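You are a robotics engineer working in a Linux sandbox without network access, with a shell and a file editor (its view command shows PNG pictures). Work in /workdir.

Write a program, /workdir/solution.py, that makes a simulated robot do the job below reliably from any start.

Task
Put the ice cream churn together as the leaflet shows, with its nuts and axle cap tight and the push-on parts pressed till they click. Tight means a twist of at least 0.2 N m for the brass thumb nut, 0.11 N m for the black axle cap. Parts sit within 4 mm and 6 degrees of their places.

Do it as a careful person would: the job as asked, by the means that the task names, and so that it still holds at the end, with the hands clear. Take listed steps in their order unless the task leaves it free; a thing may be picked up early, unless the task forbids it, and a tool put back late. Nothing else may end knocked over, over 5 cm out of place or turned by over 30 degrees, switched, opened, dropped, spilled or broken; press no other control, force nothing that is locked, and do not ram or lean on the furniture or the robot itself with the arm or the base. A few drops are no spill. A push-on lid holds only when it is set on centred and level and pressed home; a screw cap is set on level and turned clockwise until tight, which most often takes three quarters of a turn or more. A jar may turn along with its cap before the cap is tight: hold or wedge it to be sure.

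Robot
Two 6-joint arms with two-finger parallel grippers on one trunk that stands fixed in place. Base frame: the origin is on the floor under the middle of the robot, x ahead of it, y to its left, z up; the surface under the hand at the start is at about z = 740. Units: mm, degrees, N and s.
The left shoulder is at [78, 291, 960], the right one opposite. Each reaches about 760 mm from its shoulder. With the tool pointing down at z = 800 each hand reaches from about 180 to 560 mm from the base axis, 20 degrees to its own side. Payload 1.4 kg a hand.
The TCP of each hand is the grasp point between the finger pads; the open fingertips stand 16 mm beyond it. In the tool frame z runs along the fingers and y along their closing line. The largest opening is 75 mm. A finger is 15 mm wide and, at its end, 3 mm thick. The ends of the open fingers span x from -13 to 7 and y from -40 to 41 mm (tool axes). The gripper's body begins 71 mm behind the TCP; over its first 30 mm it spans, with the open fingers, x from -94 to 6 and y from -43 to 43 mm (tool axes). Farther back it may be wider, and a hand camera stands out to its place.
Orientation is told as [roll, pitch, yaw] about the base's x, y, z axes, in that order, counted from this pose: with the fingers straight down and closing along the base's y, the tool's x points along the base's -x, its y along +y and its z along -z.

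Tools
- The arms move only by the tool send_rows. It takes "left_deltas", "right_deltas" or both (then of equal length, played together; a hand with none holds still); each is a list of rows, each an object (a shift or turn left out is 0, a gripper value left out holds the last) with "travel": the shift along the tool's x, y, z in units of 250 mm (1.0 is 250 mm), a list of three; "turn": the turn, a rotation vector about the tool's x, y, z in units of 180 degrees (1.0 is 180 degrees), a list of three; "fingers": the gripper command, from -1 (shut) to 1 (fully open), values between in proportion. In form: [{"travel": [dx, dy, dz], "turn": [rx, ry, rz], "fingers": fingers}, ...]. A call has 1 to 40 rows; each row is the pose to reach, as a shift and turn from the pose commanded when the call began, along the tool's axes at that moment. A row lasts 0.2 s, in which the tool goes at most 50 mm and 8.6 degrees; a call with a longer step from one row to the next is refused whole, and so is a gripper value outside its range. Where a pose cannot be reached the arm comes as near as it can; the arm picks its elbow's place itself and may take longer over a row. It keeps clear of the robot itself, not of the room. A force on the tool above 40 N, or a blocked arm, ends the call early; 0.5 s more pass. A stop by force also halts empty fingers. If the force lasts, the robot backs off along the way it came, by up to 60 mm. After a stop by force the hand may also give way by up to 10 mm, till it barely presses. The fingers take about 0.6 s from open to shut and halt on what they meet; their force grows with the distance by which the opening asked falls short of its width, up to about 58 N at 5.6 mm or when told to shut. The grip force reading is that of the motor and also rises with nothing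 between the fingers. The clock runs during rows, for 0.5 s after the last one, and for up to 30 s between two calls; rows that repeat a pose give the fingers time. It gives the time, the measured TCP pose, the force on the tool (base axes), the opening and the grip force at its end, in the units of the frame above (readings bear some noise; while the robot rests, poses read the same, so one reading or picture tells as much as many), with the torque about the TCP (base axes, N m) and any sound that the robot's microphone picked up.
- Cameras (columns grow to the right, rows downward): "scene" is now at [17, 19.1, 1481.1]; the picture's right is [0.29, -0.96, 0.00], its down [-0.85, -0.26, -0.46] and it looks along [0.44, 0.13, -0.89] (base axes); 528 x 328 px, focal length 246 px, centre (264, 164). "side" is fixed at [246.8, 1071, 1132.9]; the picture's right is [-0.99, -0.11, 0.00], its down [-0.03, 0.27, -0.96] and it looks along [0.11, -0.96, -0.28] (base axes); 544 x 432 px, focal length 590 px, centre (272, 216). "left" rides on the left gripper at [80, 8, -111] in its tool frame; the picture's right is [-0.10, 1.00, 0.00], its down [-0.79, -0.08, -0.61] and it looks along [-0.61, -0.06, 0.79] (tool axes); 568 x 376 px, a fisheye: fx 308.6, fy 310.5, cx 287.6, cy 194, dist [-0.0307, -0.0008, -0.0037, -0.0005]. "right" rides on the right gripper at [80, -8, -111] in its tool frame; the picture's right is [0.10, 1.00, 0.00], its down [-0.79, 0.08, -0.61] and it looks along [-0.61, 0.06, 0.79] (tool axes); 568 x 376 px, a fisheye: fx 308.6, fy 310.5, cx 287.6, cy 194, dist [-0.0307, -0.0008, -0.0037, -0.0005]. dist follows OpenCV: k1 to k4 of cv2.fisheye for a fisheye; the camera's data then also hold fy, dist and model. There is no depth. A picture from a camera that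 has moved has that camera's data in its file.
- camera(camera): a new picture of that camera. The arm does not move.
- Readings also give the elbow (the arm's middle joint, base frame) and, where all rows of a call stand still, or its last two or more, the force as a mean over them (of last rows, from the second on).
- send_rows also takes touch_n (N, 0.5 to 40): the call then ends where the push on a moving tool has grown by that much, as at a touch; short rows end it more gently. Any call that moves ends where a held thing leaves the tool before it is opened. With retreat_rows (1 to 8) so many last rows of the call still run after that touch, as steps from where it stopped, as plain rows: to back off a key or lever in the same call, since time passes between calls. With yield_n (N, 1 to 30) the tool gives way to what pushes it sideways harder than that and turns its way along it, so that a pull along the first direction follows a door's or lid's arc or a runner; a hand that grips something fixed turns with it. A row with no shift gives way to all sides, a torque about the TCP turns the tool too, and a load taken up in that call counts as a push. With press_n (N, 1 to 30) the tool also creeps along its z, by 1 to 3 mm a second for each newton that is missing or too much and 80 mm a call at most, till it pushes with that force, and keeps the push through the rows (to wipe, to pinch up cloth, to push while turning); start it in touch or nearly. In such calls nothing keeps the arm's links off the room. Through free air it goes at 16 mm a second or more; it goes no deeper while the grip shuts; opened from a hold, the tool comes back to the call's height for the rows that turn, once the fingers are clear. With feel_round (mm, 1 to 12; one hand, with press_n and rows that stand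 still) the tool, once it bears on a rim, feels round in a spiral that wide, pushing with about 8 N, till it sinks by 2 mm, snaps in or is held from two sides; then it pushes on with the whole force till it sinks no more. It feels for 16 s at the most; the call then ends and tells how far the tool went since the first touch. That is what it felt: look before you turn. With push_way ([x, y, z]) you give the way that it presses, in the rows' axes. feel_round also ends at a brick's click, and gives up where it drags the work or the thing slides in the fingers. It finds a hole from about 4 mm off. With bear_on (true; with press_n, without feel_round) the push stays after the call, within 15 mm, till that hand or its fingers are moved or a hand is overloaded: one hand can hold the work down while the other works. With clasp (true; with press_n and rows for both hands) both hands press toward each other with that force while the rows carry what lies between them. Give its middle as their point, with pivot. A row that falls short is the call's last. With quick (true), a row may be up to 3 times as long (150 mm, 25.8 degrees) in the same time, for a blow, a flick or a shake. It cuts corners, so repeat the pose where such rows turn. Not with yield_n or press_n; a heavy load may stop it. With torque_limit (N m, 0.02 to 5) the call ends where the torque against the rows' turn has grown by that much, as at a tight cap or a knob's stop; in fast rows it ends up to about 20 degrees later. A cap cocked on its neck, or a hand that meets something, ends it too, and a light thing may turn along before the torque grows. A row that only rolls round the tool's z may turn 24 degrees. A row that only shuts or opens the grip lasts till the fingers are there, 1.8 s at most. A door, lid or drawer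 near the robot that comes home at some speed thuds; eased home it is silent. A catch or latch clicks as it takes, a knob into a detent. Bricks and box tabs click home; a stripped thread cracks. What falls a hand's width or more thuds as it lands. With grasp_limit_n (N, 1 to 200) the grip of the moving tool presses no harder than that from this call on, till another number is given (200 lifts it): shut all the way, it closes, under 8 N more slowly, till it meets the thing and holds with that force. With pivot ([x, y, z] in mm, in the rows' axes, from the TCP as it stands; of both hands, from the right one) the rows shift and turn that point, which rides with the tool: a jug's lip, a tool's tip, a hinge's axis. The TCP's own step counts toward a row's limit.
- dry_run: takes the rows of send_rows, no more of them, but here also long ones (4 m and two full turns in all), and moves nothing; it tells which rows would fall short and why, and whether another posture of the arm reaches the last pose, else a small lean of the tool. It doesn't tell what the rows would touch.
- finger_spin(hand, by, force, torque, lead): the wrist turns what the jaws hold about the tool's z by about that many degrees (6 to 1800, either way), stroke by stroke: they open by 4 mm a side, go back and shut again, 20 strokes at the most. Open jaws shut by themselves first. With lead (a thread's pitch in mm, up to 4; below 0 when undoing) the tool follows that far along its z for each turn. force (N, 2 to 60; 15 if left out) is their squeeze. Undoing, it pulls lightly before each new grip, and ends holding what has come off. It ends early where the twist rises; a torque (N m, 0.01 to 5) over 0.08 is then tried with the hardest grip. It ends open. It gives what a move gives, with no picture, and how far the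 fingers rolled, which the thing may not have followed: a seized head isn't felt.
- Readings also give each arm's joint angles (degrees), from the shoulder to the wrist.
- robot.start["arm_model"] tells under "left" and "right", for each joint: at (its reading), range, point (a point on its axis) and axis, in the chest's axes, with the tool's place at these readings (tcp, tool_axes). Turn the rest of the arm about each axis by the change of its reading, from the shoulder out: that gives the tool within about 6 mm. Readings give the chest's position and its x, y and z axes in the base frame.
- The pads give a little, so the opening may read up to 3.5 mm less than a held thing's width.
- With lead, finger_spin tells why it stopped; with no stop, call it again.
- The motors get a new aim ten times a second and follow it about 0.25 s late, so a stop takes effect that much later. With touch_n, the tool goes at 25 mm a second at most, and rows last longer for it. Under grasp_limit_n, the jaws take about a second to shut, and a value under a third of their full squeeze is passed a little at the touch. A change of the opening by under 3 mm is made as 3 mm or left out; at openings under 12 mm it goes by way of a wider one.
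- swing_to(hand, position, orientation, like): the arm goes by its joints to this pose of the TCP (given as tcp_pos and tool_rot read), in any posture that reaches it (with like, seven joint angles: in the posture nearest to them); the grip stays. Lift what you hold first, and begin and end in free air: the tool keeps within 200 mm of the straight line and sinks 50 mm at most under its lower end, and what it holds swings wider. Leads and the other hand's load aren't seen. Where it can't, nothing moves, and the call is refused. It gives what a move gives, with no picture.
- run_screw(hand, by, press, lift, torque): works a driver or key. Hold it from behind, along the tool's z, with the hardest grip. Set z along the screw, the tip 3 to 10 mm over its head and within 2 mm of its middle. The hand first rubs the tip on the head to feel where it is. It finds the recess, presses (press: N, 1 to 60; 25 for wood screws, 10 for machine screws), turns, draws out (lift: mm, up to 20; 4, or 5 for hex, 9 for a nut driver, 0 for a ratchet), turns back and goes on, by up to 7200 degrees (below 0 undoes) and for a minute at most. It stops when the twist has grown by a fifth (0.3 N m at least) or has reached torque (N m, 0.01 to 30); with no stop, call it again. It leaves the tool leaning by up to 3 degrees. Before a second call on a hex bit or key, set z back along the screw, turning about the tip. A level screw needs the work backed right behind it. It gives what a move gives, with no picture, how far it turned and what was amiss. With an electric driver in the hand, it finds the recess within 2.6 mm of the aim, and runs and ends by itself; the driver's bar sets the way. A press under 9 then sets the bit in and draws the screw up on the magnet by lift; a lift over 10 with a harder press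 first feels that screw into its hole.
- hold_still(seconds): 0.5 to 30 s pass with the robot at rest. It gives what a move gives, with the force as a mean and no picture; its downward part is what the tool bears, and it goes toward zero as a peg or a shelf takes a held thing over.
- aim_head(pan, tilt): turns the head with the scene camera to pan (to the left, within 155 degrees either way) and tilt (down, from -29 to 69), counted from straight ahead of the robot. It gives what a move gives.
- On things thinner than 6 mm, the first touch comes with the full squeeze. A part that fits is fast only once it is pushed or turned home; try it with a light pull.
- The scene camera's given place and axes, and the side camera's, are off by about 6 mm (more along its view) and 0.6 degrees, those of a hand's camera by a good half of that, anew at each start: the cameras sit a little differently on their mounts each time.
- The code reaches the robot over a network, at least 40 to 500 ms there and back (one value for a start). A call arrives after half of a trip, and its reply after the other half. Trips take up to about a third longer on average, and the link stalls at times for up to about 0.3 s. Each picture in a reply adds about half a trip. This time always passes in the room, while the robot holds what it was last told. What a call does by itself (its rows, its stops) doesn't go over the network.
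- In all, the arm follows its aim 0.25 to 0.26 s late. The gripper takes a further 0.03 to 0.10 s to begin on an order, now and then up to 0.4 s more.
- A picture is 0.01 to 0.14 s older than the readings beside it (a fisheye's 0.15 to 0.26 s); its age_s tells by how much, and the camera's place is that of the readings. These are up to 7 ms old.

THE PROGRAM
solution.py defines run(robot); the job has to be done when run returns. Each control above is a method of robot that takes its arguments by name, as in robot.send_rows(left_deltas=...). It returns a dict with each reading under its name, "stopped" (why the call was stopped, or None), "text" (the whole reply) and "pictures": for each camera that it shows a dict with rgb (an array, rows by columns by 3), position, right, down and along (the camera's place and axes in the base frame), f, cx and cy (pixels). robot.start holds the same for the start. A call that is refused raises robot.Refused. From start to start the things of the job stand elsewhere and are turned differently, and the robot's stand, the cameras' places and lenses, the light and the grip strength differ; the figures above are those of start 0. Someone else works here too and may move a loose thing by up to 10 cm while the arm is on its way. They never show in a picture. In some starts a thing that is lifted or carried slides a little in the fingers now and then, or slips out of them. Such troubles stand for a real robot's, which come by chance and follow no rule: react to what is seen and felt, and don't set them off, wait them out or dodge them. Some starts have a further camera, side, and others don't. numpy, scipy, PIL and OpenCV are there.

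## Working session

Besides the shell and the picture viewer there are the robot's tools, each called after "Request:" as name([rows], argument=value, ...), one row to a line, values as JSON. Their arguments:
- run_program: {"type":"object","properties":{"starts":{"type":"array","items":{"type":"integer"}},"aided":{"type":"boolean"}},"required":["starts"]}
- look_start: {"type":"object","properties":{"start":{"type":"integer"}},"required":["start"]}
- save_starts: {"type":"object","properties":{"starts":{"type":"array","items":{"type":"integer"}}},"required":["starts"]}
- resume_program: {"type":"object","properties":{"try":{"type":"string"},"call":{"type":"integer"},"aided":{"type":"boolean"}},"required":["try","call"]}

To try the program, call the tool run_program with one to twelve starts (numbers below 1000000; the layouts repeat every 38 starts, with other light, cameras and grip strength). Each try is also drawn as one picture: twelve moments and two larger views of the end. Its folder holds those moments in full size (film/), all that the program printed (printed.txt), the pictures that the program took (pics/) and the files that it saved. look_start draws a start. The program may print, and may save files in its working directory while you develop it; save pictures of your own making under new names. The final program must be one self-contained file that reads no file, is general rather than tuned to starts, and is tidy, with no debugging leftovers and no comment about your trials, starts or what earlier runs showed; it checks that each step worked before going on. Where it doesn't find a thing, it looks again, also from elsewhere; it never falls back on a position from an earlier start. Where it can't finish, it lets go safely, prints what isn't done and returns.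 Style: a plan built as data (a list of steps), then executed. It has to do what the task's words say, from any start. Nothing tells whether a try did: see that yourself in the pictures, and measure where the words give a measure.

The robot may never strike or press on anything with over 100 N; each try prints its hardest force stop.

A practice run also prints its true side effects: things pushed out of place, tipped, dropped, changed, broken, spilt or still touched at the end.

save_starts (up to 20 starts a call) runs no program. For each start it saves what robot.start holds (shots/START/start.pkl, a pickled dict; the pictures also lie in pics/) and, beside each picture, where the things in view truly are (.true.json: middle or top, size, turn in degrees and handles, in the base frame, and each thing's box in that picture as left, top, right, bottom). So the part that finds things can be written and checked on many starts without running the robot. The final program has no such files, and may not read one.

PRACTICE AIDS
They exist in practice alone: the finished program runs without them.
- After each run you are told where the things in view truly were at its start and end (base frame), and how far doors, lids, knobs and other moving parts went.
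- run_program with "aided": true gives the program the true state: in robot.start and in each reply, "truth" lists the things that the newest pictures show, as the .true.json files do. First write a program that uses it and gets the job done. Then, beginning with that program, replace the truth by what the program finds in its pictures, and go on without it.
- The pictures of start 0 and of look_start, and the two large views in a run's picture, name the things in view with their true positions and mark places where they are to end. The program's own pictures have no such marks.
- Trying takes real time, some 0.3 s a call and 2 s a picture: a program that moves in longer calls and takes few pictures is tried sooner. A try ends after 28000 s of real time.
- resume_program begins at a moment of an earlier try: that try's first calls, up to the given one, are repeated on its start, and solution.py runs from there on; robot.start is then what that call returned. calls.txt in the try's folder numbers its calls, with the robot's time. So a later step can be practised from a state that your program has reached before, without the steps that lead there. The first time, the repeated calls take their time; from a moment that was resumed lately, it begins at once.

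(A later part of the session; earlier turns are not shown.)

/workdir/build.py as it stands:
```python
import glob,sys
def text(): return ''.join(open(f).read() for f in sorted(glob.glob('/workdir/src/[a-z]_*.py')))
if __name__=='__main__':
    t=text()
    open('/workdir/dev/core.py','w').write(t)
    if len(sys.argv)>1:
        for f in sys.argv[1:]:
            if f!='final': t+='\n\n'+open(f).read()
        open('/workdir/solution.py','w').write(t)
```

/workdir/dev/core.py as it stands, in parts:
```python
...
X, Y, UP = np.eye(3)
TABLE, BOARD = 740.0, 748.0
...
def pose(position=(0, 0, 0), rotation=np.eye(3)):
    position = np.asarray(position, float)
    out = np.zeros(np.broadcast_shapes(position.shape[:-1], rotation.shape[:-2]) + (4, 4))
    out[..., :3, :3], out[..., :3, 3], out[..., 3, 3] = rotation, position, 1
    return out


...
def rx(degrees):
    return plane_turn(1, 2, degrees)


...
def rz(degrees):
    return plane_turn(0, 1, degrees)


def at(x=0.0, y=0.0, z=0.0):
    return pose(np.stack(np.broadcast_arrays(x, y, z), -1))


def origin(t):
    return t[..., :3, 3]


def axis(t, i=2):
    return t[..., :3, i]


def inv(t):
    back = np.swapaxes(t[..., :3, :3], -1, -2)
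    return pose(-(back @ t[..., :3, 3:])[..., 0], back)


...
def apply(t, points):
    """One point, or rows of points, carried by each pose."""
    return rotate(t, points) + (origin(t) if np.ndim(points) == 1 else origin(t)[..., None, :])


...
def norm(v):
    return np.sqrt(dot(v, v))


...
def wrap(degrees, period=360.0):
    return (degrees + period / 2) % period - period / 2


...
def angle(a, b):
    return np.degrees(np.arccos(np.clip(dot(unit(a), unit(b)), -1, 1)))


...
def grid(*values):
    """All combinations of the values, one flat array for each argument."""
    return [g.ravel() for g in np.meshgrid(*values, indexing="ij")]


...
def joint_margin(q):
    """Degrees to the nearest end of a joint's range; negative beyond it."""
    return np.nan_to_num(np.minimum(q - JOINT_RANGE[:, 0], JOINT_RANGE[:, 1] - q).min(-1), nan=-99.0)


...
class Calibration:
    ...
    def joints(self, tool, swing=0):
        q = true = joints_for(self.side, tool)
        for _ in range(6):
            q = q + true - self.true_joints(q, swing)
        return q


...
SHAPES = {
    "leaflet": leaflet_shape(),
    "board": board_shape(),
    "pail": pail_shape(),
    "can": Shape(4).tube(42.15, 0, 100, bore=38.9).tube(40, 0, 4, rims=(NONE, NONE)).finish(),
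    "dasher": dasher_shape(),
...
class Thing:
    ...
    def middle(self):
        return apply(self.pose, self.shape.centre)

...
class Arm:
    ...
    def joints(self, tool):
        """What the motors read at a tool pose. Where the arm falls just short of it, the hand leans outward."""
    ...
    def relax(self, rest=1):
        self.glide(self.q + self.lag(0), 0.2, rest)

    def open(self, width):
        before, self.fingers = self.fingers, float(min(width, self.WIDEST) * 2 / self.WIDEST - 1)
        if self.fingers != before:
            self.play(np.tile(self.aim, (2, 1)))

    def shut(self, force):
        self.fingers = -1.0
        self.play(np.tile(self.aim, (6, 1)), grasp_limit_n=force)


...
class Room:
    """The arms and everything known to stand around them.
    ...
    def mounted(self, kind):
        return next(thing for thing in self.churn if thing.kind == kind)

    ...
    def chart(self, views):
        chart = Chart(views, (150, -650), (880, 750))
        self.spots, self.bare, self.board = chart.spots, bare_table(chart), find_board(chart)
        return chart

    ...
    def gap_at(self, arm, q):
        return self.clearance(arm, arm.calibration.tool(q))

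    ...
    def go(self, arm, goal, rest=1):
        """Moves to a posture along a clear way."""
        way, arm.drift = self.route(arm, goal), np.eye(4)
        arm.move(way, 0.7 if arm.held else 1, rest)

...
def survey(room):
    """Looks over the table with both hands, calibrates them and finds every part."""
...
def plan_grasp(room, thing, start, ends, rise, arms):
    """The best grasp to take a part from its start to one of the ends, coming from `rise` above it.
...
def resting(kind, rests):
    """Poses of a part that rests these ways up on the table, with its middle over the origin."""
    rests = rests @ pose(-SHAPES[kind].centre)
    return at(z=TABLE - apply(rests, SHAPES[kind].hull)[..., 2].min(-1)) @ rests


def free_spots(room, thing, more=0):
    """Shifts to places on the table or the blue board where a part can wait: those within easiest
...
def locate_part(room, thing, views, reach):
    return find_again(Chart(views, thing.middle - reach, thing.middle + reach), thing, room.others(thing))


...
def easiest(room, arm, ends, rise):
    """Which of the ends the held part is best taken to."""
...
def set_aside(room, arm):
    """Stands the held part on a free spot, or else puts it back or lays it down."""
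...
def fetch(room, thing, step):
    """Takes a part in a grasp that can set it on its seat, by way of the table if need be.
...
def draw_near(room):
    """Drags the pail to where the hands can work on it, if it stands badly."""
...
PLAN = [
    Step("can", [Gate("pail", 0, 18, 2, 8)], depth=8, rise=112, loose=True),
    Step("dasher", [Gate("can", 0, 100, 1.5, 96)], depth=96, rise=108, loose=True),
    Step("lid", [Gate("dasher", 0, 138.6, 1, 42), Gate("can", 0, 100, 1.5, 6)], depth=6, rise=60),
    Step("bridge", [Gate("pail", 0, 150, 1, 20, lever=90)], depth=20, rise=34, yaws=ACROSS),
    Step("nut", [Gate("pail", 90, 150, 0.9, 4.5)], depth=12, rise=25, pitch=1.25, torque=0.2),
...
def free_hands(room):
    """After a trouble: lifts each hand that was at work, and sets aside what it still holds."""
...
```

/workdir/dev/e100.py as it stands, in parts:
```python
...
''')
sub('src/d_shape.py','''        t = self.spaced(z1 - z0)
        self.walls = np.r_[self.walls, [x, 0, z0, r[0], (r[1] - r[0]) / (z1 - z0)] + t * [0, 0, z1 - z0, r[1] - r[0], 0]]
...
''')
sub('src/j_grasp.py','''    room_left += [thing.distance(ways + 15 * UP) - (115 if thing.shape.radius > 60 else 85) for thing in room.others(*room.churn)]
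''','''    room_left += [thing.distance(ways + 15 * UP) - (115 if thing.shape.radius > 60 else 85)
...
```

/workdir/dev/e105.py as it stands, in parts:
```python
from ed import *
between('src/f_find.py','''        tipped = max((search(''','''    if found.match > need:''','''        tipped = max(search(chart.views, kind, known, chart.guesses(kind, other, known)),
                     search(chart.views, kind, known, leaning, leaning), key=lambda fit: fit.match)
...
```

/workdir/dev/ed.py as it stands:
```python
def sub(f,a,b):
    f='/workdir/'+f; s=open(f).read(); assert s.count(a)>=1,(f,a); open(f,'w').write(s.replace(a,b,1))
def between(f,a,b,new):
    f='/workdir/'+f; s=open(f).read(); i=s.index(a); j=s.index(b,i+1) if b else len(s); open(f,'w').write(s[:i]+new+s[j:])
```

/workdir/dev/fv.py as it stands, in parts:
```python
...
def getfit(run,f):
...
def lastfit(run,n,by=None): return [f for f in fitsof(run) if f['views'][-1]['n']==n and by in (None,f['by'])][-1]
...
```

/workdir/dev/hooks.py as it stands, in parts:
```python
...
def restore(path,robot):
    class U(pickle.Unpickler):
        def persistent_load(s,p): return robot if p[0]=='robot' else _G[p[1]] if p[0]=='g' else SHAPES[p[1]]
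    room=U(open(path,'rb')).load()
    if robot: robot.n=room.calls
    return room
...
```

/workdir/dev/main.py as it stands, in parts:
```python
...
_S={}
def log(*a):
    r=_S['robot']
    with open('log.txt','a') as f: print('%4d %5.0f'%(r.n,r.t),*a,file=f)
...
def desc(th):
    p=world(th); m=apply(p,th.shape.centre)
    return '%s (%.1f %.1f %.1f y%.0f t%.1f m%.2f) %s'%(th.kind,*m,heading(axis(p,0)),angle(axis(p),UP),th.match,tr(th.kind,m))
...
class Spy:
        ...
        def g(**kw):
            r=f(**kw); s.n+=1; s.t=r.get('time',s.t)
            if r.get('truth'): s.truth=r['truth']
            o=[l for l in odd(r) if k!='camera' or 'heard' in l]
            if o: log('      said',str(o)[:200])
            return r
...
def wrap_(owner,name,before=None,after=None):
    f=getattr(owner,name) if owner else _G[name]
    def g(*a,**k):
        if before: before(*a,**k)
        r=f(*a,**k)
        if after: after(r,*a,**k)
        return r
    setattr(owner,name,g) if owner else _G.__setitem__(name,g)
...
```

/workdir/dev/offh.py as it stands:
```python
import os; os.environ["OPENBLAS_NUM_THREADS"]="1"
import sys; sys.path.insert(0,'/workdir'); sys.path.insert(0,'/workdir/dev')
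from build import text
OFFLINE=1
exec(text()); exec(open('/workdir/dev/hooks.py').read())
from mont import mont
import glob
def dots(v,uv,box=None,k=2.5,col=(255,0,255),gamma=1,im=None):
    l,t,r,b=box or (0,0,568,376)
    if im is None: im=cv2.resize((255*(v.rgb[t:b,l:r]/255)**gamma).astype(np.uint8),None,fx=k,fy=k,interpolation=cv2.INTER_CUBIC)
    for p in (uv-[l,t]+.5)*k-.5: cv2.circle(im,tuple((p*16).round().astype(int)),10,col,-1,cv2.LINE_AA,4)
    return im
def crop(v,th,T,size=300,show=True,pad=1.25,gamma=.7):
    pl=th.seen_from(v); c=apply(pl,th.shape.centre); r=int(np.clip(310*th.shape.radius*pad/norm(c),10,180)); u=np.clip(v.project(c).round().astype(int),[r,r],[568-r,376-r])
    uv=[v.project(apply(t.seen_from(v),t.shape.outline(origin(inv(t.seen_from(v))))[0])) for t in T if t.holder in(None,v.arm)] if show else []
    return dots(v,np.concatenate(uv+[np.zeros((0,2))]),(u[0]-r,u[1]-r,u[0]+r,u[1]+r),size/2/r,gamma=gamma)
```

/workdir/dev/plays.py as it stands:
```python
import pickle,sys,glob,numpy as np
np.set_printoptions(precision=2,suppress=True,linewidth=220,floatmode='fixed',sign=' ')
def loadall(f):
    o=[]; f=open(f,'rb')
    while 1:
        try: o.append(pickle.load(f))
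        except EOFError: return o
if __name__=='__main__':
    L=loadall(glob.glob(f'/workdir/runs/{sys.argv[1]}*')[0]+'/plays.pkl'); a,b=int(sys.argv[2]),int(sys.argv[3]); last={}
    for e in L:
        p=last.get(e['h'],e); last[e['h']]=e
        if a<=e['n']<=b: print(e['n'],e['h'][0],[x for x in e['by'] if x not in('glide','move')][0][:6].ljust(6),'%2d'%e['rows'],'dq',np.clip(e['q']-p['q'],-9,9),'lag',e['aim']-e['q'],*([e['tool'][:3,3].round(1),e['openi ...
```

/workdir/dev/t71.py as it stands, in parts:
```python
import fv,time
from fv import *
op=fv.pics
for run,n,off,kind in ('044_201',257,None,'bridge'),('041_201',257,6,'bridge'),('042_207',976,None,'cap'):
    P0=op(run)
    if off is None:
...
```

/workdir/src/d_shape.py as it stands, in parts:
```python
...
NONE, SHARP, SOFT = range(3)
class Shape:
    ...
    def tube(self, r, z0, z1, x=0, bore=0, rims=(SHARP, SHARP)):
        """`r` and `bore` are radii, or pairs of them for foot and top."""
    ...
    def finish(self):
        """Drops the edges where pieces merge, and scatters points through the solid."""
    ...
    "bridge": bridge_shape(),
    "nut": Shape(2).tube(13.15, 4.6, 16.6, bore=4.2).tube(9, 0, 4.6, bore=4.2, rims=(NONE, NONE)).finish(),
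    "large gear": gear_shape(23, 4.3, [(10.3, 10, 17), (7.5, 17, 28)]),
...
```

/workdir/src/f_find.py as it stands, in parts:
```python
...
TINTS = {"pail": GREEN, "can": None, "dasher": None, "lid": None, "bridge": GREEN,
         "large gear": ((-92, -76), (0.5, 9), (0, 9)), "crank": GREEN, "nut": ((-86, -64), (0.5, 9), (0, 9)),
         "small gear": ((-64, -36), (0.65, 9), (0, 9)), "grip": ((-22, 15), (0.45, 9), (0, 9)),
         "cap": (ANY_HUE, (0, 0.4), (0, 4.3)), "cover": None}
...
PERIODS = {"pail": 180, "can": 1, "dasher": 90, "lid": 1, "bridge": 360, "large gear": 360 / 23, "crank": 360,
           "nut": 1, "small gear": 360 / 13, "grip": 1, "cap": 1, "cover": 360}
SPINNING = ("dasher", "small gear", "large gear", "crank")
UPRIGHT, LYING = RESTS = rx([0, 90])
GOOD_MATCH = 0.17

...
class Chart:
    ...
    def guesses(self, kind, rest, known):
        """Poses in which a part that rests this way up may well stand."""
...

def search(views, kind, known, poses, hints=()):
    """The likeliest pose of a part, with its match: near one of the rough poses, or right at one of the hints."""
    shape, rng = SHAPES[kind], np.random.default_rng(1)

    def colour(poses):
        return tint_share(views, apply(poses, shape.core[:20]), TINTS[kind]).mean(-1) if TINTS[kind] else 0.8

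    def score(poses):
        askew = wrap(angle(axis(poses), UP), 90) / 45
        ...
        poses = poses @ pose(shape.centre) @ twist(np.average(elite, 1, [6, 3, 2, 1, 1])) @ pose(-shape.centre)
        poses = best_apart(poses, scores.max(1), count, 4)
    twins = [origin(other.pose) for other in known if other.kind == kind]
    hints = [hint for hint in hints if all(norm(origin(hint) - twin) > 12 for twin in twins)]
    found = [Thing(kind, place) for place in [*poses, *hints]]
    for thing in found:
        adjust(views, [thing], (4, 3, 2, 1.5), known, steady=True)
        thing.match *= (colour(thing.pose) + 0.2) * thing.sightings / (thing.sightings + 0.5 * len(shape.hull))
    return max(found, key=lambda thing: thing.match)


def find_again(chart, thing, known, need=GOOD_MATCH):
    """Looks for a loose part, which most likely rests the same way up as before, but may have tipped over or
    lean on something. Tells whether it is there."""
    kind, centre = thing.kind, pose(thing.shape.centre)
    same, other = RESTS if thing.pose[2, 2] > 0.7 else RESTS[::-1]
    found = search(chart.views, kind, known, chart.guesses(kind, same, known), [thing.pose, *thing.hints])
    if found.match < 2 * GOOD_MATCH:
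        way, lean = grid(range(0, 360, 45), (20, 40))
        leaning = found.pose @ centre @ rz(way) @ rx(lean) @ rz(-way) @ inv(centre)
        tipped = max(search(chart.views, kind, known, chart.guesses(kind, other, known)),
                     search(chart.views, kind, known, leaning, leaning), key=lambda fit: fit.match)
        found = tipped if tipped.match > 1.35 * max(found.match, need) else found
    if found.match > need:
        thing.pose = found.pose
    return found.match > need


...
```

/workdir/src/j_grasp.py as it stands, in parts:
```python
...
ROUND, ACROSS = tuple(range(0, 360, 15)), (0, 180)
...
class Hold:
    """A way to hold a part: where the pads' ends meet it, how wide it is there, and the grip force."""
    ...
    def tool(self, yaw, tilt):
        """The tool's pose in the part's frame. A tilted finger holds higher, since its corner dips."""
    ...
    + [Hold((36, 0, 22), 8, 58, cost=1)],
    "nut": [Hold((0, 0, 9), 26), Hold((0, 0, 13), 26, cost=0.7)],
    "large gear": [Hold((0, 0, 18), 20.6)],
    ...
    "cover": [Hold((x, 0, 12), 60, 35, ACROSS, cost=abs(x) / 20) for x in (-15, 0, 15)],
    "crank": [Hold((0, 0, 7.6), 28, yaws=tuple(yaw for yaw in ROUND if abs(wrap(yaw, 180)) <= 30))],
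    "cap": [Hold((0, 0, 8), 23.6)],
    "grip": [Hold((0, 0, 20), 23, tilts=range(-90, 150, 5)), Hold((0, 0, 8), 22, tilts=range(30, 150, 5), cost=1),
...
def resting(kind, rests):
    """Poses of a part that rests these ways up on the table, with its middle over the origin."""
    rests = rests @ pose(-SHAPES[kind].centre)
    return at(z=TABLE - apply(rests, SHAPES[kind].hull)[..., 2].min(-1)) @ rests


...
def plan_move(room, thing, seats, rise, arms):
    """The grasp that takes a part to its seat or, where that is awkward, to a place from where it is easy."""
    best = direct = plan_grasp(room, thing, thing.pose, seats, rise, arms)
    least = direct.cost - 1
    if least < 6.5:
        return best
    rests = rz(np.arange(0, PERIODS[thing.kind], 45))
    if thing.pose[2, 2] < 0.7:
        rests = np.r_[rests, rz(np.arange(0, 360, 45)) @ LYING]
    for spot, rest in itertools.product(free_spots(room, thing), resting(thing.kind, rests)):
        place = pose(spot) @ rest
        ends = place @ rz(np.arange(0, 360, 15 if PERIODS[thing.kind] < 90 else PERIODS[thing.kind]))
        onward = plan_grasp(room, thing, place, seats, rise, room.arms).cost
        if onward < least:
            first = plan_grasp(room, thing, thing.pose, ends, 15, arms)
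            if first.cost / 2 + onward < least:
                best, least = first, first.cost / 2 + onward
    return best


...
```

```bash
cd /workdir/dev && cat > e106.py <<'E'
from ed import *
sub('src/d_shape.py','''.tube(9, 0, 4.6, bore=4.2, rims=(NONE, NONE)).finish(),''','''.tube(8, 0.8, 4.6, bore=4.4).finish(),''')
sub('src/f_find.py','''UPRIGHT, LYING = RESTS = rx([0, 90])
''','''UPRIGHT, LYING = rx([0, 90])
# The ways up in which each part may come to rest, as far as they look different.
RESTS = {kind: rx([0, 90, 180, 270][:2 if kind == "small gear" else 3 + (period == 360)])
         for kind, period in PERIODS.items()}
''')
between('src/f_find.py','def find_again','''    if found.match > need:''','''def find_again(chart, thing, known, need=GOOD_MATCH):
    """Looks for a loose part and tells whether it is there. Unless there has been trouble with it, it most likely
    rests the same way up as before; else it may as well have tipped over, or lean on something."""
    kind, centre = thing.kind, pose(thing.shape.centre)
    same, *others = sorted(RESTS[kind], key=lambda rest: angle(rest[2, :3], thing.pose[2, :3]))
    found = search(chart.views, kind, known, chart.guesses(kind, same, known), [thing.pose, *thing.hints])
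    if thing.misses or found.match < 2 * GOOD_MATCH:
        fits = [search(chart.views, kind, known, chart.guesses(kind, rest, known)) for rest in others]
        way, lean = grid(range(0, 360, 45), (20, 40))
        leaning = best_match([found, *fits]).pose @ centre @ rz(way) @ rx(lean) @ rz(-way) @ inv(centre)
        tipped = best_match([*fits, search(chart.views, kind, known, leaning, leaning)])
        if tipped.match > max(found.match * (1 if thing.misses else 1.35), need * 1.35):
            found = tipped
''')
sub('src/f_find.py','''    return max(found, key=lambda thing: thing.match)
''','''    return best_match(found)
''')
sub('src/f_find.py','''def search(views''','''def best_match(things):
    return max(things, key=lambda thing: thing.match)


def search(views''')
sub('src/j_grasp.py','''Hold((0, 0, 13), 26, cost=0.7)],''','''Hold((0, 0, 13), 26, cost=0.7), Hold((0, 0, 10), 26, cost=4, roll=180)],''')
sub('src/j_grasp.py','''    "cap": [Hold((0, 0, 8), 23.6)],''','''    "cap": [Hold((0, 0, 8), 23.6), Hold((0, 0, 7), 23.6, cost=4, roll=180)],''')
sub('src/j_grasp.py','''if abs(wrap(yaw, 180)) <= 30))],''','''if abs(wrap(yaw, 180)) <= 30)),
              Hold((60, 0, 18.5), 7.6, 58, cost=12)],''')
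E
python3 e106.py; cat > drop.py <<'E'
LIMIT,MAXT=4200,1000
class FakeStep:
    rise=25
    def __init__(s,kind): s.z={'can':115,'dasher':115}.get(kind,160); s.kind=kind
    def seats(s,room): return at(350,0,TABLE+s.z+40)@rz(ROUND)
def drop(room,part,rng):
    arm=part.holder; step=FakeStep(part.kind); S=step.seats(room)
    goal=arm.joints(S[easiest(room,arm,S,25)]@inv(part.pose)); q0=arm.q
    for _ in range(200):
        q=q0+rng.uniform(0,.6)*(goal-q0)+rng.normal(0,[2,0,0,10,10,20]); p=arm.calibration.tool(q)@part.pose; m=apply(p,part.shape.centre)
        if norm(m[:2]-room.mounted('pail').middle[:2])>120+part.shape.radius and joint_margin(q)>2 and room.gap_at(arm,q)>10 and m[0]>290: break
    else: q=q0
    room.go(arm,q,rest=0); h=origin(arm.tool@part.pose)[2]-TABLE
    arm.open(arm.opening+8); arm.relax(3); arm.shut(20); return h
def _run(robot):
    room=Room(robot); survey(room); rng=np.random.default_rng(int(room.arms[0].q[0]*1000)%1000)
    with contextlib.suppress(Trouble): draw_near(room)
    P=[t for k in KINDS for t in room.things if t.kind==k]
    for part in P:
        h=0
        for i in range(5):
            ok=False; t0=robot.t; _S['first']=None
            for k in range(2):
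                try:
                    free_hands(room); fetch(room,part,FakeStep(part.kind)); ok=True; break
                except (Trouble,ValueError,IndexError) as e: part.misses+=1; why=repr(e)
            if i: log('RESULT',part.kind,'h%d'%h,_S['first'],'->','OK '+desc(part) if ok else 'FAIL '+why+desc(part),'%ds'%(robot.t-t0))
            if not ok: break
            try:
                if i==4: set_aside(room,part.holder)
                else: h=drop(room,part,rng); part.misses=1
            except Trouble: pass
def _i1(r,room,arm,th,*a):
    if _S.get('first') is None: _S['first']=desc(th)[len(th.kind):]
wrap_(None,'inspect',None,_i1)
KINDS=['nut','cap','crank','small gear','grip','large gear','cover','lid','dasher','bridge','can']
E
cd ..; awk 'length>120{print FILENAME":"FNR}' src/*.py; grep -n "RESTS" src/*.py; python3 build.py dev/hooks.py dev/main.py dev/drop.py; cd dev; python3 t71.py; python3 - <<'E'
from fv import *
room=restore('/workdir/runs/045_start124/s1015.pkl',None)
c=[t for t in room.things if t.kind=='crank'][0]; S=PLAN[9].seats(room)
t0=time.time(); g=plan_move(room,c,S,33,room.arms); print(g.cost,g.arm and g.arm.name,g.hold,g.ends is S,time.time()-t0)
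room=restore('/workdir/runs/045_start124/s414.pkl',None)
f=lastfit('045_124',420); V,T=getfit('045_124',f)
c=min([t for t in room.things if t.kind=='nut'],key=lambda t:abs(t.middle[1]+190)); S=PLAN[4].seats(room)
print(locate_part(room,c,V,90),c.middle,angle(axis(c.pose),UP))
c.pose=at(351,-191,748+16.6)@rx(180)
t0=time.time(); g=plan_move(room,c,S,33,room.arms); print(g.cost,g.arm and g.arm.name,g.hold,g.ends is S,time.time()-t0)
E
```

```text
src/f_find.py:22:RESTS = {kind: rx([0, 90, 180, 270][:2 if kind == "small gear" else 3 + (period == 360)])
src/f_find.py:244:    same, *others = sorted(RESTS[kind], key=lambda rest: angle(rest[2, :3], thing.pose[2, :3]))
off 6
True [ 332.30  364.50  778.60] 99 20.3 1.9915392398834229
[ 332.20  364.60  778.50] 20.5 0.5944495085312715
True [ 331.30  364.80  778.30] 100 21.6 2.00382399559021
[ 331.40  364.80  778.00] 21.7 0.5585599710667296
off -10
True [ 419.00   42.10  923.30] -146 41.6 1.4426414966583252
[ 418.90   42.10  923.30] 42.3 0.4620505838066504
19.052300182434983 right Hold(point=(60, 0, 18.5), width=7.6, force=58, yaws=(0, 15, 30, 45, 60, 75, 90, 105, 120, 135, 150, 165, 180, 195, 210, 225, 240, 255, 270, 285, 300, 315, 330, 345), tilts=range(-50, 55, 5), around=(0,), cost=12, roll=0) False 1.9001965522766113
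True [ 350.57 -191.56  758.13] 179.08849338277543
inf None None False 2.8958075046539307
```

```bash
cd /workdir/dev; cat > t72.py <<'E'
from fv import *
import core
room=restore('/workdir/runs/045_start124/s414.pkl',None)
for kind,step,top in ('nut',4,16.6),('cap',4,15.5),('small gear',4,10):
    c=min([t for t in room.things if t.kind==kind],key=lambda t:abs(t.middle[1]+190)); S=PLAN[step].seats(room); p0=c.pose
    c.pose=at(*c.middle[:2],748+top)@rx(180)
    for spot in free_spots(room,c):
        print(kind,spot,end=' ')
        for rest in resting(kind,rz(np.arange(0,360,45))@LYING):
            place=pose(spot)@rest
            print('%.0f/%.0f/%.0f'%(plan_grasp(room,c,c.pose,place@rz(ROUND),15,room.arms).cost,plan_grasp(room,c,place,S,25,room.arms).cost,plan_grasp(room,c,place,pose(spot)@resting(kind,rz(ROUND)),15,room.arms).cost),end=' ')
        print()
    c.pose=p0
E
python3 t72.py
```

```text
nut [ 435.00 -440.00    0.00] inf/inf/inf inf/inf/inf inf/inf/inf inf/inf/inf inf/6/inf inf/6/inf inf/6/inf inf/8/inf 
nut [285.00  -5.00   0.00] inf/6/inf inf/inf/inf inf/inf/inf inf/10/inf inf/6/inf inf/inf/inf inf/inf/inf inf/inf/inf 
nut [ 330.00  595.00    0.00] inf/7/inf inf/6/inf inf/inf/inf inf/inf/inf inf/inf/inf inf/7/inf inf/inf/inf inf/6/inf 
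cap [ 435.00 -440.00    0.00] inf/inf/inf inf/inf/inf inf/inf/inf inf/inf/inf inf/6/inf inf/6/inf inf/6/inf inf/8/inf 
cap [285.00  -5.00   0.00] inf/6/inf inf/inf/inf inf/inf/inf inf/inf/inf inf/6/inf inf/inf/inf inf/inf/inf inf/inf/inf 
cap [ 330.00  595.00    0.00] inf/6/inf inf/6/inf inf/inf/inf inf/inf/inf inf/inf/inf inf/8/inf inf/inf/inf inf/6/inf 
small gear [ 435.00 -440.00    0.00] inf/inf/inf inf/inf/inf inf/inf/inf inf/inf/inf inf/6/inf inf/6/inf inf/6/inf inf/7/inf 
small gear [285.00  -5.00   0.00] inf/6/inf inf/inf/inf inf/inf/inf inf/9/inf inf/6/inf inf/inf/inf inf/inf/inf inf/inf/inf 
small gear [ 330.00  595.00    0.00] inf/6/inf inf/6/inf inf/inf/inf inf/inf/inf inf/inf/inf inf/8/inf inf/inf/inf inf/7/inf 
```

```bash
cd /workdir/dev && cat > e107.py <<'E'
from ed import *
sub('src/j_grasp.py','''to a place from where it is easy."""''','''to a place from where it is easy.
    One that is upside down is laid on its side, and let go a little short of that to keep the hand off the table."""''')
sub('src/j_grasp.py','''    rests = rz(np.arange(0, PERIODS[thing.kind], 45))
''','''    period = PERIODS[thing.kind]
    rests = rz(np.arange(0, period, 45))
    alike = rx(20 * (thing.pose[2, 2] < -0.5)) @ rz(np.arange(0, 360, 15 if period < 90 else period))
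''')
sub('src/j_grasp.py','''        place = pose(spot) @ rest
        ends = place @ rz(np.arange(0, 360, 15 if PERIODS[thing.kind] < 90 else PERIODS[thing.kind]))
        onward = plan_grasp(room, thing, place, seats, rise, room.arms).cost
        if onward < least:
            first = plan_grasp(room, thing, thing.pose, ends, 15, arms)
''','''        onward = plan_grasp(room, thing, pose(spot) @ rest, seats, rise, room.arms).cost
        if onward < least:
            first = plan_grasp(room, thing, thing.pose, pose(spot) @ resting(thing.kind, rest @ alike), 15, arms)
''')
sub('src/j_grasp.py','''    rests = rests @ pose(-SHAPES[kind].centre)
''','''    rests = pose(rotation=rests[..., :3, :3]) @ pose(-SHAPES[kind].centre)
''')
E
python3 e107.py; cd ..; grep -n -A8 "^def pose" src/a_geom.py; awk 'length>120{print FILENAME":"FNR}' src/*.py; python3 build.py dev/hooks.py dev/main.py dev/drop.py; cd dev; cat > t72.py <<'E'
from fv import *
room=restore('/workdir/runs/045_start124/s414.pkl',None)
for kind,step,top in ('nut',4,16.6),('cap',4,15.5),('grip',4,38),('crank',4,24):
    c=min([t for t in room.things if t.kind==kind],key=lambda t:abs(t.middle[1]+190)); S=PLAN[step].seats(room); p0=c.pose
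    c.pose=at(*c.middle[:2],748+top)@rx(180)
    t0=time.time(); g=plan_move(room,c,S,33,room.arms); print(kind,g.cost,g.arm and (g.arm.name,g.hold.point,g.hold.roll),g.ends is S,time.time()-t0)
    c.pose=p0
E
python3 t72.py
```

```text
39:def pose(position=(0, 0, 0), rotation=np.eye(3)):
40-    position = np.asarray(position, float)
41-    out = np.zeros(np.broadcast_shapes(position.shape[:-1], rotation.shape[:-2]) + (4, 4))
42-    out[..., :3, :3], out[..., :3, 3], out[..., 3, 3] = rotation, position, 1
43-    return out
44-
45-
46-def plane_turn(i, j, degrees):
47-    a = np.radians(degrees)
nut 8.831514180323522 ('left', (0, 0, 10), 180) False 2.9464099407196045
cap 8.069951563408102 ('right', (0, 0, 7), 180) False 2.037909746170044
grip 4.9518258242799735 ('right', (0, 0, 20), 0) False 18.188329696655273
crank inf None False 2.4920196533203125
```

Request:
run_program(starts=[125,126,127,128,130,131], aided=true)

```text
start 125: the program ran to its end; ended at 4202 s after 2353 calls; force stops 0; side effects: none; picture: runs/046_start125/film.png
truly, at the start (base frame, mm): wooden churn pail middle [409.0, 38.0, 815.0], turned 31.0 degrees; cream can middle [545.0, 472.0, 798.0], turned -80.0 degrees; white dasher middle [530.0, 227.0, 809.0], turned -87.0 degrees; can lid middle [459.0, 396.0, 759.0], turned -80.0 degrees; green gear bridge middle [346.0, 366.0, 780.0], turned 100.0 degrees; large yellow gear middle [398.0, -158.0, 762.0], turned -89.0 degrees; brass thumb nut middle [471.0, -329.0, 755.0], turned -20.0 degrees; brass thumb nut middle [291.0, -213.0, 755.0], turned 90.0 degrees; small orange gear middle [344.0, -322.0, 753.0], turned -111.0 degrees; clear gear cover middle [402.0, -257.0, 757.0], turned -89.0 degrees;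 green crank middle [478.0, -179.0, 760.0], turned 1.0 degrees; black axle cap middle [332.0, -265.0, 756.0], turned -163.0 degrees; red crank grip middle [613.0, -56.0, 751.0], turned 12.0 degrees; blue gear board middle [424.0, -226.0, 745.0], turned -89.0 degrees
truly, at the end (base frame, mm): wooden churn pail middle [409.0, 38.0, 815.0], turned 31.0 degrees; cream can middle [545.0, 472.0, 798.0], turned -80.0 degrees; white dasher middle [530.0, 227.0, 809.0], turned -87.0 degrees; can lid middle [459.0, 396.0, 759.0], turned -80.0 degrees; green gear bridge middle [346.0, 366.0, 780.0], turned 100.0 degrees; large yellow gear middle [398.0, -159.0, 762.0], turned -90.0 degrees; brass thumb nut middle [471.0, -328.0, 755.0], turned -20.0 degrees; brass thumb nut middle [30.0, -181.0, 53.0], turned 123.0 degrees; small orange gear middle [344.0, -322.0, 753.0], turned -111.0 degrees; clear gear cover middle [402.0, -257.0, 757.0], turned -89.0 degrees; green crank middle [375.0, 222.0, 752.0], turned -63.0 degrees; black axle cap middle [403.0, -272.0, 772.0], turned -125.0 degrees; red crank grip middle [613.0, -56.0, 751.0], turned 12.0 degrees; grey can board middle [467.0, 398.0, 747.0], turned -80.0 degrees; blue gear board middle [424.0, -226.0, 745.0], turned -89.0 degrees; churn leaflet middle [808.0, 164.0, 873.0], turned -92.0 degrees
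ect
    if views := seek_out(room, arm, thing, like, locate_part):
                ~~~~~~~~^^^^^^^^^^^^^^^^^^^^^^^^^^^^^^^^^^^^^
  File "solution.py", line 1725, in seek_out
    views = room.look_at(arm, marks_of(thing), 150 + thing.shape.radius + extra, 3, like)
  File "solution.py", line 1384, in look_at
    views.append(arm.look())
                 ~~~~~~~~^^
  File "solution.py", line 2370, in g
    if before: before(*a,**k)
               ~~~~~~^^^^^^^^
  File "solution.py", line 2412, in _cap
    if _S['robot'].t>LIMIT or _S.get('troubles',0)>MAXT: raise SystemExit('dev limit')
                                                         ^^^^^^^^^^^^^^^^^^^^^^^^^^^^^
SystemExit: dev limit

start 126: the program ran to its end; ended at 4204 s after 1859 calls; force stops 0; side effects: none; picture: runs/046_start126/film.png
truly, at the start (base frame, mm): wooden churn pail middle [526.0, 42.0, 815.0], turned -49.0 degrees; cream can middle [515.0, 391.0, 798.0], turned -88.0 degrees; white dasher middle [656.0, 286.0, 809.0], turned -105.0 degrees; can lid middle [419.0, 328.0, 759.0], turned -88.0 degrees; green gear bridge middle [327.0, 325.0, 780.0], turned -88.0 degrees; large yellow gear middle [366.0, -202.0, 762.0], turned 169.0 degrees; brass thumb nut middle [285.0, -254.0, 750.0], turned 159.0 degrees; brass thumb nut middle [401.0, -350.0, 755.0], turned -138.0 degrees; small orange gear middle [358.0, -299.0, 753.0], turned 165.0 degrees; clear gear cover middle [498.0, -360.0, 757.0], turned -179.0 degrees; green crank middle [500.0, -228.0, 760.0], turned 0.0 degrees; black axle cap middle [573.0, -372.0, 756.0], turned -13.0 degrees; red crank grip middle [648.0, -167.0, 751.0], turned 103.0 degrees; grey can board middle [427.0, 328.0, 747.0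], turned -88.0 degrees; blue gear board middle [445.0, -275.0, 745.0], turned -90.0 degrees
truly, at the end (base frame, mm): wooden churn pail middle [376.0, 5.0, 815.0], turned -49.0 degrees; cream can middle [515.0, 391.0, 798.0], turned -88.0 degrees; white dasher middle [656.0, 286.0, 809.0], turned -105.0 degrees; can lid middle [419.0, 328.0, 759.0], turned -88.0 degrees; green gear bridge middle [327.0, 325.0, 780.0], turned -88.0 degrees; large yellow gear middle [366.0, -202.0, 762.0], turned 169.0 degrees; brass thumb nut middle [285.0, -254.0, 750.0], turned 160.0 degrees; brass thumb nut middle [515.0, -174.0, 762.0], turned 141.0 degrees; small orange gear middle [358.0, -299.0, 753.0], turned 165.0 degrees; clear gear cover middle [505.0, -330.0, 757.0], turned -179.0 degrees; green crank middle [468.0, -240.0, 760.0], turned 33.0 degrees; black axle cap middle [427.0, -477.0, 752.0], turned 90.0 degrees; red crank grip middle [656.0, -23.0, 752.0], turned -94.0 degrees; blue gear board middle [445.0, -275.0, 745.0], turned -90.0 degrees; grey can board middle [427.0, 328.0, 747.0], turned -88.0 degrees; churn leaflet middle [790.0, -3.0, 873.0], turned -92.0 degrees
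ect
    if views := seek_out(room, arm, thing, like, locate_part):
                ~~~~~~~~^^^^^^^^^^^^^^^^^^^^^^^^^^^^^^^^^^^^^
  File "solution.py", line 1725, in seek_out
    views = room.look_at(arm, marks_of(thing), 150 + thing.shape.radius + extra, 3, like)
  File "solution.py", line 1384, in look_at
    views.append(arm.look())
                 ~~~~~~~~^^
  File "solution.py", line 2370, in g
    if before: before(*a,**k)
               ~~~~~~^^^^^^^^
  File "solution.py", line 2412, in _cap
    if _S['robot'].t>LIMIT or _S.get('troubles',0)>MAXT: raise SystemExit('dev limit')
                                                         ^^^^^^^^^^^^^^^^^^^^^^^^^^^^^
SystemExit: dev limit

start 127: the program ran to its end; ended at 4203 s after 2012 calls; force stops 0; side effects: churn keeper on the floor; picture: runs/046_start127/film.png
truly, at the start (base frame, mm): wooden churn pail middle [497.0, 196.0, 815.0], turned 142.0 degrees; cream can middle [551.0, 578.0, 798.0], turned -84.0 degrees; white dasher middle [564.0, 459.0, 817.0], turned -84.0 degrees; can lid middle [460.0, 508.0, 759.0], turned -84.0 degrees; green gear bridge middle [317.0, 535.0, 776.0], turned 70.0 degrees; large yellow gear middle [424.0, -49.0, 762.0], turned -93.0 degrees; brass thumb nut middle [285.0, -100.0, 750.0], turned -45.0 degrees; brass thumb nut middle [346.0, -108.0, 755.0], turned -93.0 degrees; small orange gear middle [342.0, -31.0, 753.0], turned -48.0 degrees; clear gear cover middle [422.0, -148.0, 757.0], turned -93.0 degrees; green crank middle [503.0, -51.0, 760.0], turned 30.0 degrees; black axle cap middle [494.0, -193.0, 756.0], turned 50.0 degrees; red crank grip middle [543.0, -216.0, 760.0], turned 105.0 degrees; blue gear board middle [446.0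, -118.0, 745.0], turned -93.0 degrees
truly, at the end (base frame, mm): wooden churn pail middle [325.0, 96.0, 815.0], turned 78.0 degrees; cream can middle [551.0, 578.0, 798.0], turned -84.0 degrees; white dasher middle [565.0, 459.0, 817.0], turned -84.0 degrees; can lid middle [461.0, 508.0, 759.0], turned -84.0 degrees; green gear bridge middle [317.0, 535.0, 776.0], turned 70.0 degrees; large yellow gear middle [405.0, -49.0, 762.0], turned -128.0 degrees; brass thumb nut middle [345.0, -94.0, 755.0], turned -140.0 degrees; brass thumb nut middle [317.0, 185.0, 754.0], turned 4.0 degrees; small orange gear middle [320.0, -46.0, 753.0], turned -57.0 degrees; clear gear cover middle [478.0, -126.0, 757.0], turned -114.0 degrees; green crank middle [554.0, -51.0, 760.0], turned 9.0 degrees; black axle cap middle [479.0, -508.0, 8.0], turned -90.0 degrees; red crank grip middle [465.0, 41.0, 759.0], turned 145.0 degrees; grey can board middle [469.0, 509.0, 747.0], turned -84.0 degrees
^^^^^^^^^^^^^^^^
  File "solution.py", line 1894, in fetch
    survey_again(room, [other for other in loose if other is not thing])
    ~~~~~~~~~~~~^^^^^^^^^^^^^^^^^^^^^^^^^^^^^^^^^^^^^^^^^^^^^^^^^^^^^^^^
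  File "solution.py", line 2371, in g
    r=f(*a,**k)
  File "solution.py", line 1443, in survey_again
    views.append(arm.look())
                 ~~~~~~~~^^
  File "solution.py", line 2370, in g
    if before: before(*a,**k)
               ~~~~~~^^^^^^^^
  File "solution.py", line 2412, in _cap
    if _S['robot'].t>LIMIT or _S.get('troubles',0)>MAXT: raise SystemExit('dev limit')
                                                         ^^^^^^^^^^^^^^^^^^^^^^^^^^^^^
SystemExit: dev limit

start 128: the program ran to its end; ended at 4201 s after 2172 calls; force stops 0; side effects: none; picture: runs/046_start128/film.png
truly, at the start (base frame, mm): wooden churn pail middle [410.0, 243.0, 815.0], turned 21.0 degrees; cream can middle [567.0, 559.0, 798.0], turned -111.0 degrees; white dasher middle [533.0, 428.0, 817.0], turned 111.0 degrees; can lid middle [455.0, 538.0, 759.0], turned -111.0 degrees; green gear bridge middle [369.0, 570.0, 780.0], turned -111.0 degrees; large yellow gear middle [415.0, -36.0, 762.0], turned -77.0 degrees; brass thumb nut middle [341.0, -3.0, 755.0], turned 29.0 degrees; brass thumb nut middle [327.0, -130.0, 755.0], turned -116.0 degrees; small orange gear middle [483.0, -192.0, 753.0], turned -145.0 degrees; clear gear cover middle [408.0, -131.0, 757.0], turned -83.0 degrees; green crank middle [475.0, -44.0, 760.0], turned 7.0 degrees; black axle cap middle [473.0, -117.0, 756.0], turned -92.0 degrees; red crank grip middle [628.0, -4.0, 752.0], turned 23.0 degrees; blue gear board middle [426.0, -97.0, 745.0], turned -83.0 degrees; grey can board middle [462.0, 535.0, 747.0], turned -111.0 degrees
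truly, at the end (base frame, mm): wooden churn pail middle [329.0, 121.0, 815.0], turned 54.0 degrees; cream can middle [567.0, 559.0, 798.0], turned -111.0 degrees; white dasher middle [533.0, 428.0, 817.0], turned 111.0 degrees; can lid middle [455.0, 538.0, 759.0], turned -111.0 degrees; green gear bridge middle [369.0, 570.0, 780.0], turned -111.0 degrees; large yellow gear middle [393.0, -34.0, 762.0], turned -102.0 degrees; brass thumb nut middle [466.0, 295.0, 747.0], turned 138.0 degrees; brass thumb nut middle [319.0, -64.0, 755.0], turned -130.0 degrees; small orange gear middle [346.0, -121.0, 753.0], turned -67.0 degrees; clear gear cover middle [413.0, -177.0, 765.0], turned -101.0 degrees; green crank middle [450.0, -395.0, 752.0], turned 89.0 degrees; black axle cap middle [389.0, -198.0, 756.0], turned 169.0 degrees; red crank grip middle [470.0, 117.0, 759.0], turned 58.0 degrees; blue gear board middle [428.0, -99.0, 745.0], turned -83.0 degrees; grey can board middle [462.0, 535.0, 747.0], turned -111.0 degrees; churn leaflet middle [782.0, 91.0, 873.0], turned -100.0 degrees
ect
    if views := seek_out(room, arm, thing, like, locate_part):
                ~~~~~~~~^^^^^^^^^^^^^^^^^^^^^^^^^^^^^^^^^^^^^
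  File "solution.py", line 1725, in seek_out
    views = room.look_at(arm, marks_of(thing), 150 + thing.shape.radius + extra, 3, like)
  File "solution.py", line 1384, in look_at
    views.append(arm.look())
                 ~~~~~~~~^^
  File "solution.py", line 2370, in g
    if before: before(*a,**k)
               ~~~~~~^^^^^^^^
  File "solution.py", line 2412, in _cap
    if _S['robot'].t>LIMIT or _S.get('troubles',0)>MAXT: raise SystemExit('dev limit')
                                                         ^^^^^^^^^^^^^^^^^^^^^^^^^^^^^
SystemExit: dev limit

start 130: the program ran to its end; ended at 4208 s after 2124 calls; force stops 0; side effects: churn pinion on the floor; churn grip on the floor; picture: runs/046_start130/film.png
truly, at the start (base frame, mm): wooden churn pail middle [515.0, 54.0, 815.0], turned 175.0 degrees; cream can middle [607.0, 399.0, 798.0], turned -100.0 degrees; white dasher middle [587.0, 281.0, 817.0], turned -100.0 degrees; can lid middle [500.0, 357.0, 759.0], turned -100.0 degrees; green gear bridge middle [410.0, 372.0, 780.0], turned -100.0 degrees; large yellow gear middle [462.0, -216.0, 762.0], turned -84.0 degrees; brass thumb nut middle [379.0, -256.0, 755.0], turned 150.0 degrees; brass thumb nut middle [514.0, -387.0, 755.0], turned -167.0 degrees; small orange gear middle [401.0, -356.0, 753.0], turned -84.0 degrees; clear gear cover middle [475.0, -315.0, 757.0], turned -84.0 degrees; green crank middle [540.0, -207.0, 760.0], turned 147.0 degrees; black axle cap middle [543.0, -280.0, 756.0], turned -142.0 degrees; red crank grip middle [592.0, -337.0, 760.0], turned 28.0 degrees; grey can board middle [508.0, 355.0, 747.0], turned -100.0 degrees; blue gear board middle [494.0, -281.0, 745.0], turned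 -84.0 degrees
truly, at the end (base frame, mm): wooden churn pail middle [409.0, 23.0, 815.0], turned -173.0 degrees; cream can middle [607.0, 399.0, 798.0], turned -100.0 degrees; white dasher middle [587.0, 281.0, 817.0], turned -100.0 degrees; can lid middle [642.0, 230.0, 758.0], turned -134.0 degrees; green gear bridge middle [410.0, 372.0, 780.0], turned -100.0 degrees; large yellow gear middle [345.0, -127.0, 754.0], turned 112.0 degrees; brass thumb nut middle [-98.0, 154.0, 53.0], turned 128.0 degrees; brass thumb nut middle [516.0, -384.0, 755.0], turned -167.0 degrees; small orange gear middle [1063.0, 134.0, 12.0], turned 23.0 degrees; clear gear cover middle [446.0, -243.0, 757.0], turned -75.0 degrees; green crank middle [563.0, -118.0, 753.0], turned 176.0 degrees; black axle cap middle [577.0, -285.0, 756.0], turned -140.0 degrees; red crank grip middle [-782.0, 550.0, 12.0], turned -103.0 degrees; grey can board middle [508.0, 355.0, 747.0], turned -100.0 degrees; churn leaflet middle [814.0, -22.0, 873.0], turned -86.0 degrees; blue gear board middle [496.0, -279.0, 745.0], turned -84.0 degrees
ect
    if views := seek_out(room, arm, thing, like, locate_part):
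                ~~~~~~~~^^^^^^^^^^^^^^^^^^^^^^^^^^^^^^^^^^^^^
  File "solution.py", line 1725, in seek_out
    views = room.look_at(arm, marks_of(thing), 150 + thing.shape.radius + extra, 3, like)
  File "solution.py", line 1384, in look_at
    views.append(arm.look())
                 ~~~~~~~~^^
  File "solution.py", line 2370, in g
    if before: before(*a,**k)
               ~~~~~~^^^^^^^^
  File "solution.py", line 2412, in _cap
    if _S['robot'].t>LIMIT or _S.get('troubles',0)>MAXT: raise SystemExit('dev limit')
                                                         ^^^^^^^^^^^^^^^^^^^^^^^^^^^^^
SystemExit: dev limit

start 131: the program ran to its end; ended at 4212 s after 2237 calls; force stops 0; side effects: none; picture: runs/046_start131/film.png
truly, at the start (base frame, mm): wooden churn pail middle [500.0, 61.0, 815.0], turned -142.0 degrees; cream can middle [619.0, 439.0, 798.0], turned -91.0 degrees; white dasher middle [618.0, 319.0, 817.0], turned -91.0 degrees; can lid middle [520.0, 381.0, 759.0], turned -91.0 degrees; green gear bridge middle [394.0, 455.0, 778.0], turned -111.0 degrees; large yellow gear middle [452.0, -150.0, 762.0], turned -91.0 degrees; brass thumb nut middle [385.0, -154.0, 755.0], turned 180.0 degrees; brass thumb nut middle [368.0, -254.0, 755.0], turned 154.0 degrees; small orange gear middle [378.0, -300.0, 753.0], turned -150.0 degrees; clear gear cover middle [454.0, -249.0, 757.0], turned -91.0 degrees; green crank middle [532.0, -173.0, 760.0], turned -1.0 degrees; black axle cap middle [510.0, -302.0, 756.0], turned 92.0 degrees; red crank grip middle [594.0, -301.0, 760.0], turned -36.0 degrees; blue gear board middle [476.0, -218.0, 745.0], turned -91.0 degrees; grey can board middle [528.0, 380.0, 747.0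], turned -91.0 degrees
truly, at the end (base frame, mm): wooden churn pail middle [385.0, 30.0, 815.0], turned -141.0 degrees; cream can middle [619.0, 439.0, 798.0], turned -91.0 degrees; white dasher middle [618.0, 319.0, 817.0], turned -91.0 degrees; can lid middle [520.0, 381.0, 759.0], turned -91.0 degrees; green gear bridge middle [394.0, 455.0, 778.0], turned -111.0 degrees; large yellow gear middle [481.0, -396.0, 754.0], turned -99.0 degrees; brass thumb nut middle [716.0, -107.0, 753.0], turned 122.0 degrees; brass thumb nut middle [329.0, 328.0, 753.0], turned 23.0 degrees; small orange gear middle [437.0, -437.0, 745.0], turned -147.0 degrees; clear gear cover middle [457.0, -227.0, 757.0], turned -114.0 degrees; green crank middle [425.0, -92.0, 757.0], turned -91.0 degrees; black axle cap middle [294.0, 159.0, 752.0], turned 104.0 degrees; red crank grip middle [393.0, -515.0, 759.0], turned -37.0 degrees; blue gear board middle [476.0, -218.0, 745.0], turned -91.0 degrees; churn leaflet middle [823.0, -18.0, 873.0], turned -89.0 degrees; grey can board middle [528.0, 380.0, 747.0], turned -91.0 degrees
ect
    if views := seek_out(room, arm, thing, like, locate_part):
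                ~~~~~~~~^^^^^^^^^^^^^^^^^^^^^^^^^^^^^^^^^^^^^
  File "solution.py", line 1725, in seek_out
    views = room.look_at(arm, marks_of(thing), 150 + thing.shape.radius + extra, 3, like)
  File "solution.py", line 1384, in look_at
    views.append(arm.look())
                 ~~~~~~~~^^
  File "solution.py", line 2370, in g
    if before: before(*a,**k)
               ~~~~~~^^^^^^^^
  File "solution.py", line 2412, in _cap
    if _S['robot'].t>LIMIT or _S.get('troubles',0)>MAXT: raise SystemExit('dev limit')
                                                         ^^^^^^^^^^^^^^^^^^^^^^^^^^^^^
SystemExit: dev limit
```

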